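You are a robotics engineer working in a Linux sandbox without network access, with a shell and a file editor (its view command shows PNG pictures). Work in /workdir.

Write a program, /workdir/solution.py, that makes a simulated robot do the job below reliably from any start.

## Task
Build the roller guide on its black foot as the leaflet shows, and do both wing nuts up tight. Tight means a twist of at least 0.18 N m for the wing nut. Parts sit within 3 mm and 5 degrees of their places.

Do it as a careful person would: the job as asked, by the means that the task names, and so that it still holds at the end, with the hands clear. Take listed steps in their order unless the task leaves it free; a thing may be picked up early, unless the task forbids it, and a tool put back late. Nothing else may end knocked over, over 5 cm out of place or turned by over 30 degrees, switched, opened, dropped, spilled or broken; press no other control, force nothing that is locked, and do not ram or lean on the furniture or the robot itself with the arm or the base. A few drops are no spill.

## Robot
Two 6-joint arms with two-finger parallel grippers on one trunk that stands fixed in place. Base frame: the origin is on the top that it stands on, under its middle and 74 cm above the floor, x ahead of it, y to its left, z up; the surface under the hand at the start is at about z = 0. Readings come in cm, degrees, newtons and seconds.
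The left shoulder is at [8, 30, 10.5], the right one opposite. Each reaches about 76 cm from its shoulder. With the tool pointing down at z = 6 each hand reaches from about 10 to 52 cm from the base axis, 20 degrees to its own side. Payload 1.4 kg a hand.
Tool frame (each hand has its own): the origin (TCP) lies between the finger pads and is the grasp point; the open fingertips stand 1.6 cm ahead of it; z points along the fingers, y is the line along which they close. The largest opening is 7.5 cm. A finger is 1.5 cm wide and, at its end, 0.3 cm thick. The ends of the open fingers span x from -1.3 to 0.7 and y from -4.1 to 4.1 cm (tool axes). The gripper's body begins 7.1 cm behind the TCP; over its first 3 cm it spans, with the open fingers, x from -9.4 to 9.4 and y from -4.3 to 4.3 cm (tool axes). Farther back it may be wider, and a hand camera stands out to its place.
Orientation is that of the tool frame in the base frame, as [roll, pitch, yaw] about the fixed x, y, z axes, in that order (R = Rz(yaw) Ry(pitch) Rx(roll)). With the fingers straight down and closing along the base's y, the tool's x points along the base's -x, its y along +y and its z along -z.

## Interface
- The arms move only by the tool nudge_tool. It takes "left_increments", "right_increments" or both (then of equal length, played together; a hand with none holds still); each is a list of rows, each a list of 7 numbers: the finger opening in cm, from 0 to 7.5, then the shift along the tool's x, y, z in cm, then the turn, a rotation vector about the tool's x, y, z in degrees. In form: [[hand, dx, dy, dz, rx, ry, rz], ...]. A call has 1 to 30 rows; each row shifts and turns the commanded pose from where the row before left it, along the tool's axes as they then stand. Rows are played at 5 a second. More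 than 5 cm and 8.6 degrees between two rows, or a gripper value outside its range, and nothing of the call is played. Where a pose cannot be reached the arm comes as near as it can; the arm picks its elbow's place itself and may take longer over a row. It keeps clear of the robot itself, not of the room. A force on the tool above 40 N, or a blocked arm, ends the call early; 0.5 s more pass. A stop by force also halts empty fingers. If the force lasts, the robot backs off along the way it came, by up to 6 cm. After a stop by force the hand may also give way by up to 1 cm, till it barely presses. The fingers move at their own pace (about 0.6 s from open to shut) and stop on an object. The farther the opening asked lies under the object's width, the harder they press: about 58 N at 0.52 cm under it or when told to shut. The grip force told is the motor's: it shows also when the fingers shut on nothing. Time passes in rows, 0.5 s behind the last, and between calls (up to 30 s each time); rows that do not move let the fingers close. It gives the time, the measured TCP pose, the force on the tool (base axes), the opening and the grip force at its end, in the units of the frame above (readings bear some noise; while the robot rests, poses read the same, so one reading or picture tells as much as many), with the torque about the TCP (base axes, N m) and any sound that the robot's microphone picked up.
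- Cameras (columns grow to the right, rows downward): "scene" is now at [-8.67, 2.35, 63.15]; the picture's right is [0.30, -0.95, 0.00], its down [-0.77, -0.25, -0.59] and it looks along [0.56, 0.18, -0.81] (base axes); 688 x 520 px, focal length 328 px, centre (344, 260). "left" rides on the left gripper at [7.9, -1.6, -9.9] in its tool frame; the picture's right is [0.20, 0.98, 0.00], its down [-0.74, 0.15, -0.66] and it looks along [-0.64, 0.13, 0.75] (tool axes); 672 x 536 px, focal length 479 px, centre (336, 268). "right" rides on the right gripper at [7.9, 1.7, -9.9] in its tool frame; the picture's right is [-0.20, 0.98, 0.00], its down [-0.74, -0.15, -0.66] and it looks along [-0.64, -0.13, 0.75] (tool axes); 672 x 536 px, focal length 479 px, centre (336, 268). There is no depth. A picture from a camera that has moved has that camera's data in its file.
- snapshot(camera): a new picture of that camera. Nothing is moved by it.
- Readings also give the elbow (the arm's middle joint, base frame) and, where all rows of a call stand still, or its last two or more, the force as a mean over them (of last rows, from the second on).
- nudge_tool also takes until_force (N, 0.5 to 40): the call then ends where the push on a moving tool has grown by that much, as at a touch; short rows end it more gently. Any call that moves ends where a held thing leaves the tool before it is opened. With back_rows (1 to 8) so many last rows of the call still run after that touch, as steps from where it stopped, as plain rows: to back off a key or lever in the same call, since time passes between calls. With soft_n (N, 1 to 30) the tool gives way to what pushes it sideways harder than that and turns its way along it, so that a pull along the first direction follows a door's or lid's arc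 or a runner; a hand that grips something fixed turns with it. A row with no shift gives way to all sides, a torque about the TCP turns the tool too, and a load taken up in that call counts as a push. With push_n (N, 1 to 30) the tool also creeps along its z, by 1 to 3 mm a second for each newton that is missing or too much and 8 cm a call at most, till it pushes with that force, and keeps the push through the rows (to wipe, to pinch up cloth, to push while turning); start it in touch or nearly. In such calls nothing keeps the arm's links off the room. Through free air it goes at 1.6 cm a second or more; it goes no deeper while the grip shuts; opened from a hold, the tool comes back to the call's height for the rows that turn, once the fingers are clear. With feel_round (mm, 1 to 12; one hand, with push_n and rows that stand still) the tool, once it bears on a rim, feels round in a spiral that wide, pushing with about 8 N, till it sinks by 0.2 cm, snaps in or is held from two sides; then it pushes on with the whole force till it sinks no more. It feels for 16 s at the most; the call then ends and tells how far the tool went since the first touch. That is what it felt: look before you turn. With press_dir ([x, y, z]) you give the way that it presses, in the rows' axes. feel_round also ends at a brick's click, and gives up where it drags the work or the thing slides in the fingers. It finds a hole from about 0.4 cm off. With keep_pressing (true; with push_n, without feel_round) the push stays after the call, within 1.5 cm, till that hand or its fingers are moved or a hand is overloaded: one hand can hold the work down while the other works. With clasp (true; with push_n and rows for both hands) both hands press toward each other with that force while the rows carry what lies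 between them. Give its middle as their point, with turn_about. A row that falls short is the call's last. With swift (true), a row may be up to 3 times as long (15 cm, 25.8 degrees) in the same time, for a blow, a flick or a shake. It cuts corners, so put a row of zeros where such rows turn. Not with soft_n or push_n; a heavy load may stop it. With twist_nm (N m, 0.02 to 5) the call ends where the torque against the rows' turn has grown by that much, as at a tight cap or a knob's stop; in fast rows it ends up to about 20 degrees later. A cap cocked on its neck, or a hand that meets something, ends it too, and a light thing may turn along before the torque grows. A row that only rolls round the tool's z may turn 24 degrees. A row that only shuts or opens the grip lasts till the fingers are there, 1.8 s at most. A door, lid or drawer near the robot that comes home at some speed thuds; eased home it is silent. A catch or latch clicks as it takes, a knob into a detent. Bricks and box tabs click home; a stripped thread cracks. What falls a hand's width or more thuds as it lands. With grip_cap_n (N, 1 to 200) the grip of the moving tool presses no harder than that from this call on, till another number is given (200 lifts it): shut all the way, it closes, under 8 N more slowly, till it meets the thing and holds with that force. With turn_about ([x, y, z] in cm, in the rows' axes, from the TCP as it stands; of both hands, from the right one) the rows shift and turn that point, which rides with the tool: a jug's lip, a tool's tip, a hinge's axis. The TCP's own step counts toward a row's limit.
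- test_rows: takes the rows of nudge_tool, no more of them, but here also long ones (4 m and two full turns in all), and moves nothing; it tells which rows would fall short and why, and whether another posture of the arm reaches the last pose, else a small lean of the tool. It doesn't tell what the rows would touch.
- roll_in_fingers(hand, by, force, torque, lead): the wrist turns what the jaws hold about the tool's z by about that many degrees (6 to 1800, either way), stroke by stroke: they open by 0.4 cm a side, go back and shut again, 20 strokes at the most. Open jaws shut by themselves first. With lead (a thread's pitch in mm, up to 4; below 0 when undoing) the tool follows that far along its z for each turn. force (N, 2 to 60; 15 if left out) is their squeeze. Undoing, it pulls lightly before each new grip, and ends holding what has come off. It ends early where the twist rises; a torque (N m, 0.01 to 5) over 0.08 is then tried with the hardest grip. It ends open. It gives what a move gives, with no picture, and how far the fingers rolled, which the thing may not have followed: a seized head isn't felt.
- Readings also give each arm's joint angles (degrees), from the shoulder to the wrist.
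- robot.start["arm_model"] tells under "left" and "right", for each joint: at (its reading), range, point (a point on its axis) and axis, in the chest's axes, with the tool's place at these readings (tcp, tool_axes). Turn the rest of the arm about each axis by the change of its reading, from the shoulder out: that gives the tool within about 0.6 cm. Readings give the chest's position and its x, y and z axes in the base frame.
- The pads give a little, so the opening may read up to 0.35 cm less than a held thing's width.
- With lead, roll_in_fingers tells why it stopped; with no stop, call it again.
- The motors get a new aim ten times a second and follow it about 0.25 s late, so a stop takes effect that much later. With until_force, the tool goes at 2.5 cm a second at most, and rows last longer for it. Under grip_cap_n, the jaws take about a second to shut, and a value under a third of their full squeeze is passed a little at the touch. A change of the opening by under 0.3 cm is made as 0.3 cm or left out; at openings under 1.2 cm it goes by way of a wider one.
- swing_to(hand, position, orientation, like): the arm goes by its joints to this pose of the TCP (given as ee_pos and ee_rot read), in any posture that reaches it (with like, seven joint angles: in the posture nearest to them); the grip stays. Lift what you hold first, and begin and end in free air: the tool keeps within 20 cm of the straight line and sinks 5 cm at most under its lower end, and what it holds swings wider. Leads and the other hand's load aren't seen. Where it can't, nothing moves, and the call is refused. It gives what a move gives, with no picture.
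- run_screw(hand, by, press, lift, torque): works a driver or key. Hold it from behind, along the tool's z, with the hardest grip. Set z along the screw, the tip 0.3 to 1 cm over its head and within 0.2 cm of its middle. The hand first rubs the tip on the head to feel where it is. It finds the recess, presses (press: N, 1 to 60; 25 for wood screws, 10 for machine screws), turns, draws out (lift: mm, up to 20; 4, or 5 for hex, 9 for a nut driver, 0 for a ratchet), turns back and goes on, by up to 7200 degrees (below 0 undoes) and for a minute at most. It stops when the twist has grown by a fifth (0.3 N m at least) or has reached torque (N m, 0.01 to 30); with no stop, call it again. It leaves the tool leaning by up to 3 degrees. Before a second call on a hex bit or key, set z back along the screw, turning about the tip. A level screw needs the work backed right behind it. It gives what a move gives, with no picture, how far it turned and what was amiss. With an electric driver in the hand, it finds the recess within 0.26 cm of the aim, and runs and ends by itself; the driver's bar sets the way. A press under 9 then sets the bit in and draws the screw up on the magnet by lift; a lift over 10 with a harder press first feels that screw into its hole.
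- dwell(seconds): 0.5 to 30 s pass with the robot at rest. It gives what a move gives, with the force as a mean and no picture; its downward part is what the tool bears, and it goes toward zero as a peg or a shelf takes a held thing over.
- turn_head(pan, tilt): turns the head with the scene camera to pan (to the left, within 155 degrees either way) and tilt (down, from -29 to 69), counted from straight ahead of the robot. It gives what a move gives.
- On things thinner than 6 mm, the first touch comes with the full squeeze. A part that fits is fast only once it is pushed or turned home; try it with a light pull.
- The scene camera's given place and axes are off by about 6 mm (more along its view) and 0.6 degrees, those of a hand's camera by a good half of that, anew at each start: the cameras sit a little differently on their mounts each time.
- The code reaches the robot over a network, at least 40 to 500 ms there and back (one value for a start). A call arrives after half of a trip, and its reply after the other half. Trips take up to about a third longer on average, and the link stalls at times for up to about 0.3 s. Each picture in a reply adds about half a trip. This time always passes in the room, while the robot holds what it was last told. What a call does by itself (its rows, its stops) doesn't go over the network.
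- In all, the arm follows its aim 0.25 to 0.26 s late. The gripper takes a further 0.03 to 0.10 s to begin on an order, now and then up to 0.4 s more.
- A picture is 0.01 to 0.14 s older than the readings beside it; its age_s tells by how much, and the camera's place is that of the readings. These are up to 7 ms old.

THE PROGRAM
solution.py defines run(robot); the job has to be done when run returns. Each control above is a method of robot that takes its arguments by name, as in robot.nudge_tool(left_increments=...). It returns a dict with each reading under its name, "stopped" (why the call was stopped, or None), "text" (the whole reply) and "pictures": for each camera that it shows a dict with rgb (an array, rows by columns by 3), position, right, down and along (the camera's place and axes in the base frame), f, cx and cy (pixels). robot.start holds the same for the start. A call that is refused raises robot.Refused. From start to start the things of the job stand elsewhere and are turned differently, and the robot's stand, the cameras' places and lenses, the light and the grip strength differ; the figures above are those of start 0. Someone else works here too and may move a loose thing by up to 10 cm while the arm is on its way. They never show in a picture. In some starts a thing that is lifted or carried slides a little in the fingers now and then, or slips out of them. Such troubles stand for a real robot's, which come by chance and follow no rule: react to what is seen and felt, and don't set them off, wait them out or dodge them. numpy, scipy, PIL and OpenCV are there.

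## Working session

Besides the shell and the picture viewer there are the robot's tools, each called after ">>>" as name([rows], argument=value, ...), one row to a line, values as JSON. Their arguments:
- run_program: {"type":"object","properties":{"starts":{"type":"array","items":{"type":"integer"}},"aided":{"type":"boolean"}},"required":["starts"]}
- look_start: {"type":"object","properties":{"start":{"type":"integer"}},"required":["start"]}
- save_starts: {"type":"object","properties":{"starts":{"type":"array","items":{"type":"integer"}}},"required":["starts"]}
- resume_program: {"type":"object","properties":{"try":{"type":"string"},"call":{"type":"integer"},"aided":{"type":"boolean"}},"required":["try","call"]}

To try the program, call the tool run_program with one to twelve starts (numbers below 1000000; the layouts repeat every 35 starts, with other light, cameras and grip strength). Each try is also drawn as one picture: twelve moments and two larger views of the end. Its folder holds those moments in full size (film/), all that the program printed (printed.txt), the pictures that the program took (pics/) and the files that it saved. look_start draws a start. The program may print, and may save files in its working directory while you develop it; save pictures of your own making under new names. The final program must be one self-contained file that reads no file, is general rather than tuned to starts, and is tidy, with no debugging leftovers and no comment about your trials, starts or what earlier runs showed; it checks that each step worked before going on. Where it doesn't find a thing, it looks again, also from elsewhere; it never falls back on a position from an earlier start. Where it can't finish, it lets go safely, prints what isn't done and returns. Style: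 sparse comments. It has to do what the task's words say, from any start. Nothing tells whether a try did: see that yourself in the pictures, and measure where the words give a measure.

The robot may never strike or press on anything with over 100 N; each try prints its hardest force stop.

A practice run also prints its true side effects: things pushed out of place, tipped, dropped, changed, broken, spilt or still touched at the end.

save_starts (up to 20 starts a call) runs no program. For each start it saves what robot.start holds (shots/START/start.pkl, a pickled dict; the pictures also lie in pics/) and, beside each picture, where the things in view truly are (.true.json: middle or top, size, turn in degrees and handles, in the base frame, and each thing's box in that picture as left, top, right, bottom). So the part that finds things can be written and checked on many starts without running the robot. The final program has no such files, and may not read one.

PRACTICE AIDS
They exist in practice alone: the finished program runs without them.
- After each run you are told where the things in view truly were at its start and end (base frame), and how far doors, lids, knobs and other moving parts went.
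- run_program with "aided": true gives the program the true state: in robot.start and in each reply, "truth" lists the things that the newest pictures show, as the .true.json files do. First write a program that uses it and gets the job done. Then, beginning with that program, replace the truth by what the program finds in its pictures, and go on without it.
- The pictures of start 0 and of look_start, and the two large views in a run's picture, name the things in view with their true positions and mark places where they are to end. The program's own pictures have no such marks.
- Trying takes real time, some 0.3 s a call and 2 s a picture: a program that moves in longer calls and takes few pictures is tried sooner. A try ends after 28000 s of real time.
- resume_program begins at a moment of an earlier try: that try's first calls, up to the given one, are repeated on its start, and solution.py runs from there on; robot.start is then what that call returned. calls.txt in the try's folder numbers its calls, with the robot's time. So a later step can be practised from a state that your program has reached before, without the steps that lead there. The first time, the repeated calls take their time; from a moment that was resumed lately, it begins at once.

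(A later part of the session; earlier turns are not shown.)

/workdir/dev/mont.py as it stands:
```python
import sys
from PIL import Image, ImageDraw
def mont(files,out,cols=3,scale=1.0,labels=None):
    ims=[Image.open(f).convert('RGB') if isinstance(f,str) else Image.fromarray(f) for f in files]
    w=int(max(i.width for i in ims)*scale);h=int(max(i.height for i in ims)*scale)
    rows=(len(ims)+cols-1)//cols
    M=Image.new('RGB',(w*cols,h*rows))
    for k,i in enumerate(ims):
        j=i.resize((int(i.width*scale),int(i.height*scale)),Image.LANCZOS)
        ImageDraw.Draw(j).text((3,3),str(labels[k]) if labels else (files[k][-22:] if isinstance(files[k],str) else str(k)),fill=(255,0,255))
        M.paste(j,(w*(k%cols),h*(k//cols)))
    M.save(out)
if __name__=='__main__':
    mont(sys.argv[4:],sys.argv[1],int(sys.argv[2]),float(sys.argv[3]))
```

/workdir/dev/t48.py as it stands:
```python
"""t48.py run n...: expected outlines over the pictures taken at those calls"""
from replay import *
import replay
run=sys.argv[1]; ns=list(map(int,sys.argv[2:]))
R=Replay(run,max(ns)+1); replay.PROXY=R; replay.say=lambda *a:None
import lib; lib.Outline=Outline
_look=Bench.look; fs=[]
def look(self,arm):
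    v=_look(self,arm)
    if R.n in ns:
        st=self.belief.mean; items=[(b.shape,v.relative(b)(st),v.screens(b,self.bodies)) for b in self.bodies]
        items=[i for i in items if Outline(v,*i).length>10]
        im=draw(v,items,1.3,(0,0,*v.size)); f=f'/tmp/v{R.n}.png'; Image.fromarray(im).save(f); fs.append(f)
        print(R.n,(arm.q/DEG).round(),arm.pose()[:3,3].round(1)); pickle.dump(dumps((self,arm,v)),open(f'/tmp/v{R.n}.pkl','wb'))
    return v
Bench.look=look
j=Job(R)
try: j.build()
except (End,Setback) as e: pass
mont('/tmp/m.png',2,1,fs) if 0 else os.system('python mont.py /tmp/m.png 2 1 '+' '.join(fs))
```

```bash
cd /workdir/dev; export OMP_NUM_THREADS=1; awk '$1>=148 && $1<=177' ../runs/026_start4/say.txt | grep -vE "aim" | cut -c1-130 | head -40; echo; awk '$1>=214 && $1<=290' ../runs/026_start33/say.txt | grep -vE "aim|see (foot|axle)" | cut -c1-150; SRC=/workdir/dev/src_v6 python t48.py /workdir/runs/026_start33 218 226 238 257
```

```text
148  248    see foot 0.90/1054/3.7 [ 0.   0.7  0.  -0.  -0.  -0.1] 
148  248    see washer 0.93/141/1.7 [-0.3  0.9  0.1 -0.1 -0.1 -0. ] 
148  248 TRUE washer [3.55 0.05 1.8 ] tilt 0 yaw -112.0 foot [29.5, 25.0] -171.00
148  248 plan bush [34.801 44.814  1.4  ] left cost 2.2 tilt 0 goal [33.952 25.233  4.006]
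150  253    see board 0.88/567/3.1 [-0.1 -0.2 -0.  -0.   0.   0.1] 
150  253    see stand 0.76/647/4.9 [-0.4 -0.8  0.1 -0.   0.1 -0.3] 
150  253    see bush 0.79/134/0.7 [-4.6 -5.9  0.   0.   0.  -0.6] DRIFT 1.20
150  253 replan left cost 2.5 tilt 10 goal [33.902 25.216  3.992]
152  259    see bush 0.82/163/0.5 [-0.7  0.6  0.  -0.  -0.  -1.6] DRIFT 0.25
152  259 at grasp [-0.336  0.329  1.865]
153  260 shut 1.27 [0.89 0.27 1.38]
155  262    see bush 0.93/147/2.2 [-2.8  0.5  1.9  0.   4.4  0. ] DRIFT 0.10
155  262 in hand [-2.67   0.494  3.85   0.049  4.316  0.028]
157  266    see bush 0.83/141/0.9 [ 0.1  0.  -0.4 -0.   0.3  0. ] 
157  266    see foot 0.96/635/2.7 [ 0.2  0.5 -0.   0.  -0.  -0.1] 
157  266    see axle 0.74/80/0.9 [-0.1 -0.  -0.   0.2 -0.5 -0. ] 
157  266    miss [ 2.4 -1.  73.5 -0.9  0.2]
159  268    see bush 0.87/141/0.5 [-0.  -0.  -0.  -0.1  0.   0. ] 
159  268    see foot 0.92/645/6.1 [-0.4 -1.   0.   0.  -0.   0.2] 
159  268    see axle 0.70/108/1.4 [-0.1 -0.1 -0.   0.6  0.4 -0. ] 
159  268    miss [-1.   2.  70.6  2.8 -1. ]
163  278 sunk [0. 0.] [ 2.7 -1.  50.9 -1.8  0.8] [-1.83  0.    1.15]
165  280    see bush 0.83/147/0.3 [-0.1 -0.   0.3  0.  -0.1  0. ] 
165  280    see foot 0.82/780/2.8 [-0.3  0.2 -0.   0.  -0.   0. ] 
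165  280    see axle 0.76/35/0.6 [-0.1 -0.  -0.  -0.   0.  -0. ] 
165  280    miss [ 3.3 -0.4 50.9  0.5 -0.1]
167  282    see bush 0.89/147/0.4 [-0.  0. -0.  0.  0.  0.] 
167  282    see foot 0.98/632/3.3 [ 0.1 -0.5 -0.   0.  -0.   0. ] 
167  282    see axle 0.78/99/0.5 [-0.  -0.  -0.   0.   0.1  0. ] 
167  282    miss [-1.2  1.  70.7  0.1  0. ]
169  284    see bush 0.89/147/0.3 [-0.  0. -0.  0. -0.  0.] 
169  284    see foot 0.96/647/2.5 [-0.2  0.4 -0.   0.  -0.  -0. ] 
169  284    see axle 0.80/110/1.1 [ 0.  -0.  -0.  -0.1  0.1  0. ] 
169  284    miss [-1.9 -0.2 69.9  2.9 -0.5]
172  291 sunk [0.17 0.  ] [-0.1 -0.6 48.5 -1.   0.8] [-0.61  0.08  0.5 ]
174  293    see bush 0.79/152/0.3 [-0.1 -0.   0.1  0.  -0.1  0. ] 
174  293    see foot 0.93/856/1.4 [ 0.  -0.1  0.  -0.   0.   0. ] 
174  293    see axle 0.00/0/0.0 [0. 0. 0. 0. 0. 0.] 
174  293    miss [-1.1 -0.8 37.6 -0.2  0.4]
177  297    see foot 0.93/781/1.4 [ 0.1 -0.1 -0.  -0.   0.  -0.1] 

216  393    see bush 0.93/171/0.6 [ 0.2  0.3  0.1 -0.1  0.1  0. ] 
216  393 TRUE bush [0.  0.  3.3] tilt 0 yaw 169.0 foot [37.8, 20.3] -42.00
216  393 plan bush [66.363 45.52   0.7  ] left cost 4.6 tilt 55 goal [35.931 22.411  4.01 ]
218  398    see board 0.00/0/0.0 [0. 0. 0. 0. 0. 0.] 
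218  398    see stand 0.91/137/1.0 [ 0.   0.   0.  -0.   0.  -0.1] 
218  398    see bush 0.60/227/3.5 [-0.  -0.6 -1.2 -2.7 -0.  -0. ] 
218  398 replan left cost 4.8 tilt 55 goal [35.935 22.427  4.012]
222  404    see bush 0.55/207/2.9 [ 0.  -1.1  5.2 -3.5  0.  -0. ] DRIFT 0.25
222  404 at grasp [-6.555  1.952  1.65 ]
226  412    see bush 0.49/183/2.8 [-0.  -0.8 -5.  -4.  -0.  -0. ] DRIFT 0.25
226  412 at grasp [ 6.353  2.726 -4.325]
230  419    see bush 0.50/204/2.6 [-0.  -2.6 -0.  -5.   0.  -0. ] DRIFT 0.25
230  419 at grasp [-6.402 -0.043 -2.452]
231  420 shut 1.30 [-1.61 -0.59  0.65]
233  422    see bush 0.42/158/0.4 [0. 0. 0. 0. 0. 0.] 
233  422    see bush 0.56/141/1.2 [ 2.  -3.  -0.2 -6.6 -3.9 -4.2] DRIFT 0.25
233  422 in hand [ 7.813 -2.951  3.273 -6.611 -4.678 -4.232]
236  431    see bush 0.60/143/1.0 [-1.8 -0.5  1.  -0.6  3.8  0.7] DRIFT 0.10
236  431    miss [ 0.9 -0.5 77.6  0.  -3.4]
238  433    see bush 0.76/158/4.7 [-10.4  -1.6   2.5  -2.9  26.7   4.9] DRIFT 0.10
238  433    miss [ -3.4  10.   74.    6.2 -25.8]
242  444 sunk [0. 0.] [  2.2   0.1  49.6  -7.3 -19.2] [-0.06  0.23  1.26]
244  447    see bush 0.77/163/0.7 [-0.2  0.  -0.  -0.   0.8  0.2] 
244  447    miss [-16.6   1.2  82.5   3.8  -1.3]
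246  450    see bush 0.84/151/1.8 [-2.9 -0.2 -0.  -0.5  9.6  1.3] DRIFT 0.10
246  450    miss [-14.5   7.3  85.5   8.6 -10.8]
248  451    see bush 0.81/148/0.8 [-0.2  0.   0.1  0.1  0.7 -0.2] 
248  451    miss [-19.5   8.6  94.   16.   -9.2]
258  474 STOP stopped in row 21 (left hand): the arm was blocked (forearm on something outside); the com
258  474 SETBACK the left arm was stopped: stopped in row 21 (left hand): the arm was blocked (forearm on something outside); the commanded pose is no
261  481    see bush 0.84/150/0.7 [-0.   0.  -0.1  0.1  0.6 -0.3] 
261  481    see tray 0.54/467/2.2 [0. 0. 0. 0. 0. 0.] 
261  481    see nut 0.67/324/0.3 [ 3.1 -1.3  0.  -0.   0.  -0.7] 
261  481    see nut 0.00/0/0.0 [0. 0. 0. 0. 0. 0.] 
261  481    see spacer 0.14/190/0.1 [0. 0. 0. 0. 0. 0.] 
261  481    see spacer 0.09/74/0.1 [0. 0. 0. 0. 0. 0.] 
261  481    see spacer 0.00/0/0.0 [0. 0. 0. 0. 0. 0.] 
262  485 set down [26.67   9.338  0.581] [ 0.29 -1.16  3.93]
264  488 SETBACK the bush has to be taken anew
265  490 plan bush [25.468 10.055  0.7  ] left cost 5.5 tilt 55 goal [35.916 22.539  4.028]
267  494    see tray 0.47/617/1.7 [0. 0. 0. 0. 0. 0.] 
267  494    see nut 0.00/0/0.0 [0. 0. 0. 0. 0. 0.] 
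267  494    see spacer 0.24/170/0.4 [0. 0. 0. 0. 0. 0.] 
267  494    see spacer 0.24/151/0.2 [0. 0. 0. 0. 0. 0.] 
267  494    see spacer 0.00/0/0.0 [0. 0. 0. 0. 0. 0.] 
267  494    see bush 0.90/205/0.9 [ 0.   0.5 -0.9  3.6 -0.   0. ] 
267  494 replan left cost 5.4 tilt 55 goal [35.835 22.645  4.02 ]
269  498    see bush 0.85/197/1.7 [-0.  -0.  -0.1  0.1 -0.   0. ] 
269  498 at grasp [1.779 1.679 0.153]
270  499 shut 1.27 [ 0.28 -0.43  2.35]
272  501    see bush 0.98/94/0.7 [ 0.2  0.  -0.3  0.2 -0.6  0. ] 
272  501 in hand [-1.313  0.022 -2.038  0.2   -0.169  0.008]
274  508    see bush 0.96/94/0.6 [ 0.   0.  -0.   0.1  0.  -0. ] 
274  508    miss [ 2.6 -1.7 76.9 -0.4  0. ]
276  510    see bush 0.84/94/0.2 [-0.  0.  0. -0.  0. -0.] 
276  510    miss [ 0.4 -2.2 69.2  2.6 -0.1]
279  518 sunk [0. 0.] [ 0.5 -2.8 57.4 -0.5  0.9] [0.02 0.14 4.37]
281  520    see bush 0.96/94/0.2 [-0. -0.  0.  0.  0. -0.] 
281  520    miss [ 1.8 -3.1 70.9 -0.5  0.3]
283  522    see bush 0.86/104/0.4 [ 0.1 -0.  -0.5 -0.  -0.9  0. ] DRIFT 0.10
283  522    miss [ 0.2 -0.3 69.5  2.8  0.5]
290  538 sunk [-0.17  0.  ] [ 0.1 -3.5 57.2 -1.4  3.5] [-0.88  2.24  4.28]
218 [15. 60. 18. 66. -2. -1.] [64.7 45.4  7.2]
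226 [14. 56. 37. 52. -6. -7.] [64.1 44.6  1.7]
238 [-48.  15. 106.  77. -50.  77.] [35.  21.4  9.7]
```

View /tmp/m.png

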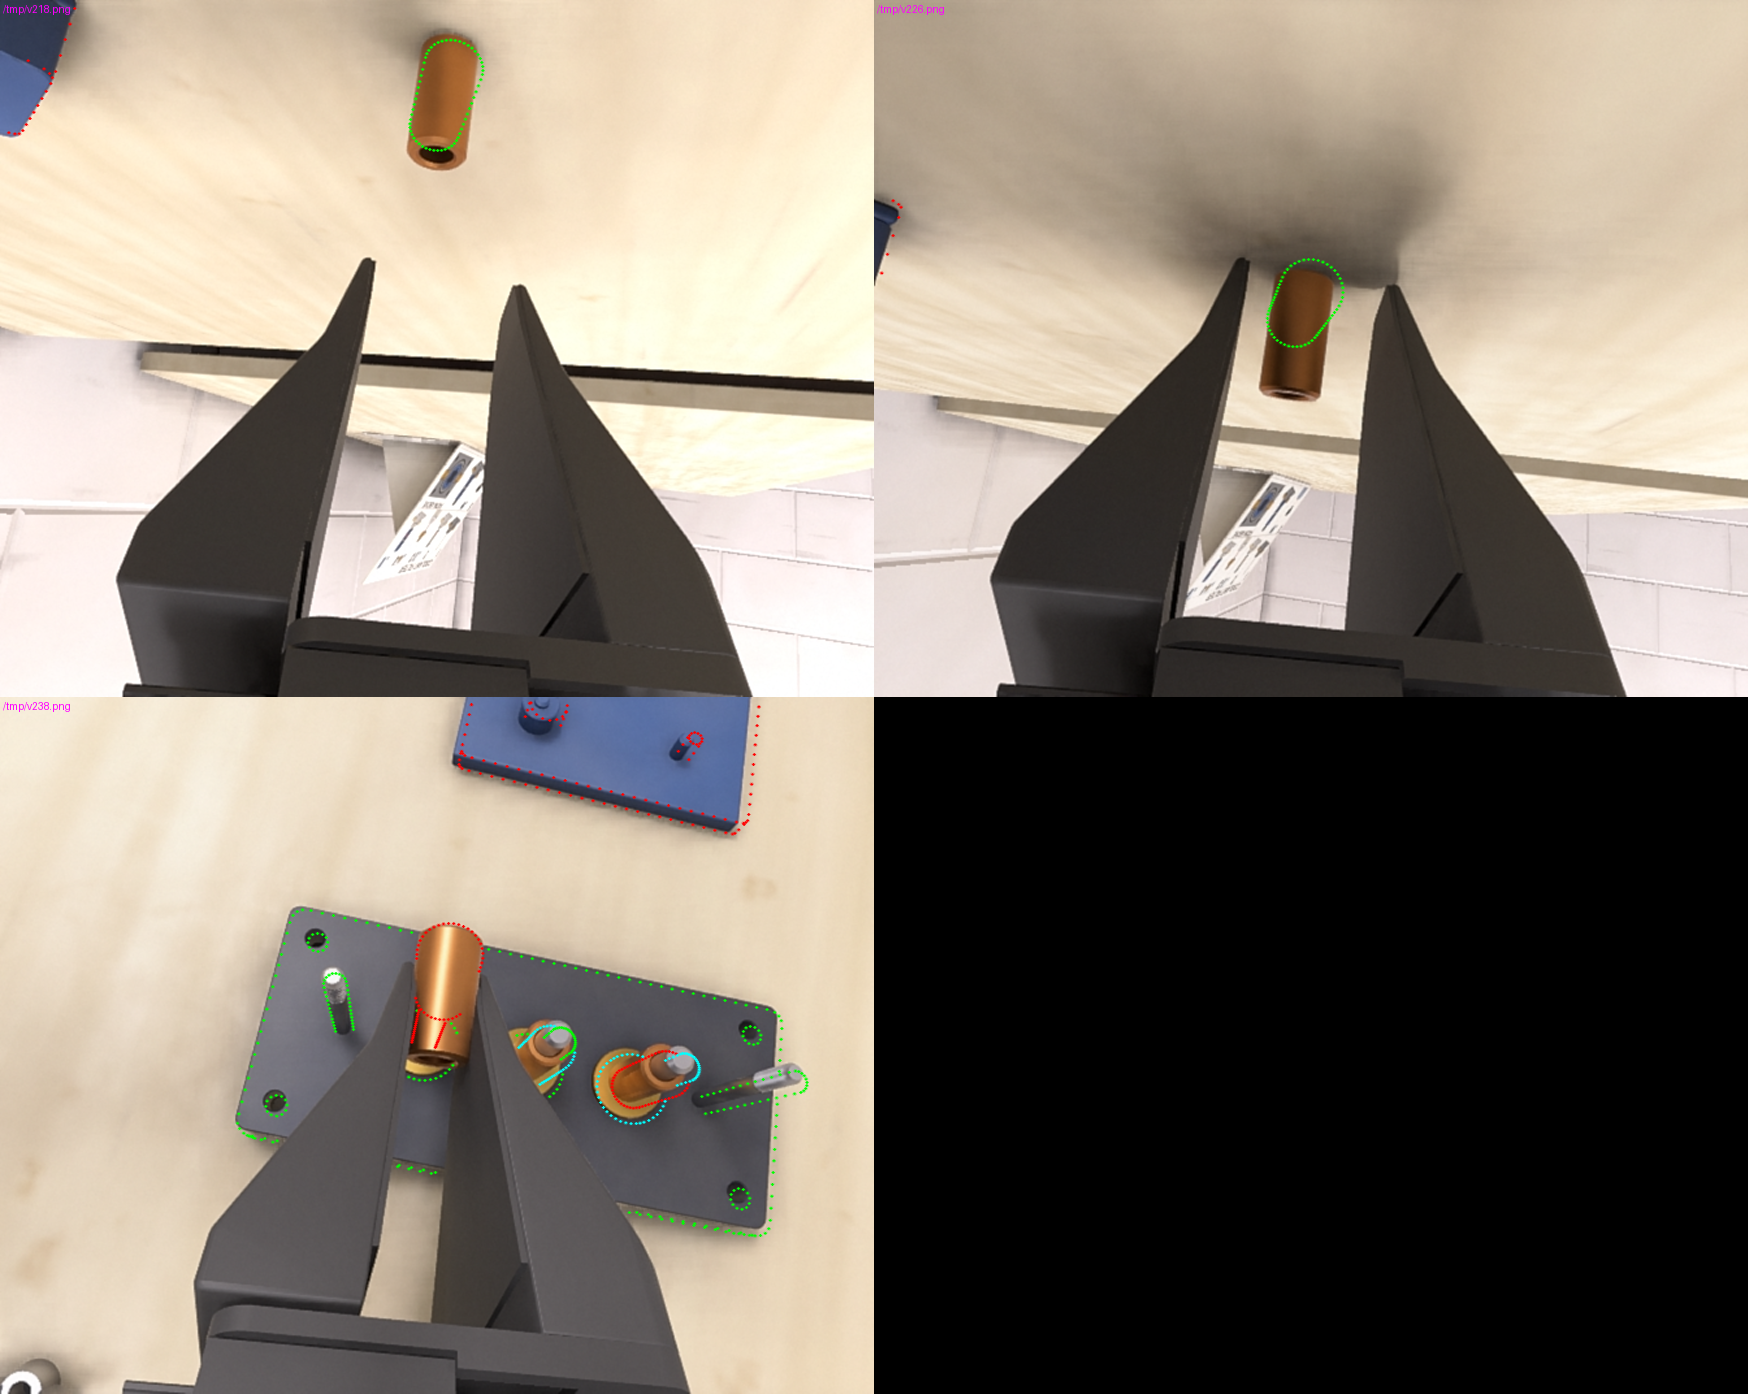

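```bash
cd /workdir; wc -l dev/src/*.py
```

```text
   122 dev/src/a_base.py
   156 dev/src/b_shapes.py
   323 dev/src/c_belief.py
   116 dev/src/d_arm.py
   121 dev/src/e_motion.py
    77 dev/src/f_view.py
   123 dev/src/g_space.py
   212 dev/src/h_spot.py
   160 dev/src/i_plan.py
   279 dev/src/j_bench.py
   602 dev/src/k_job.py
  2291 total
```

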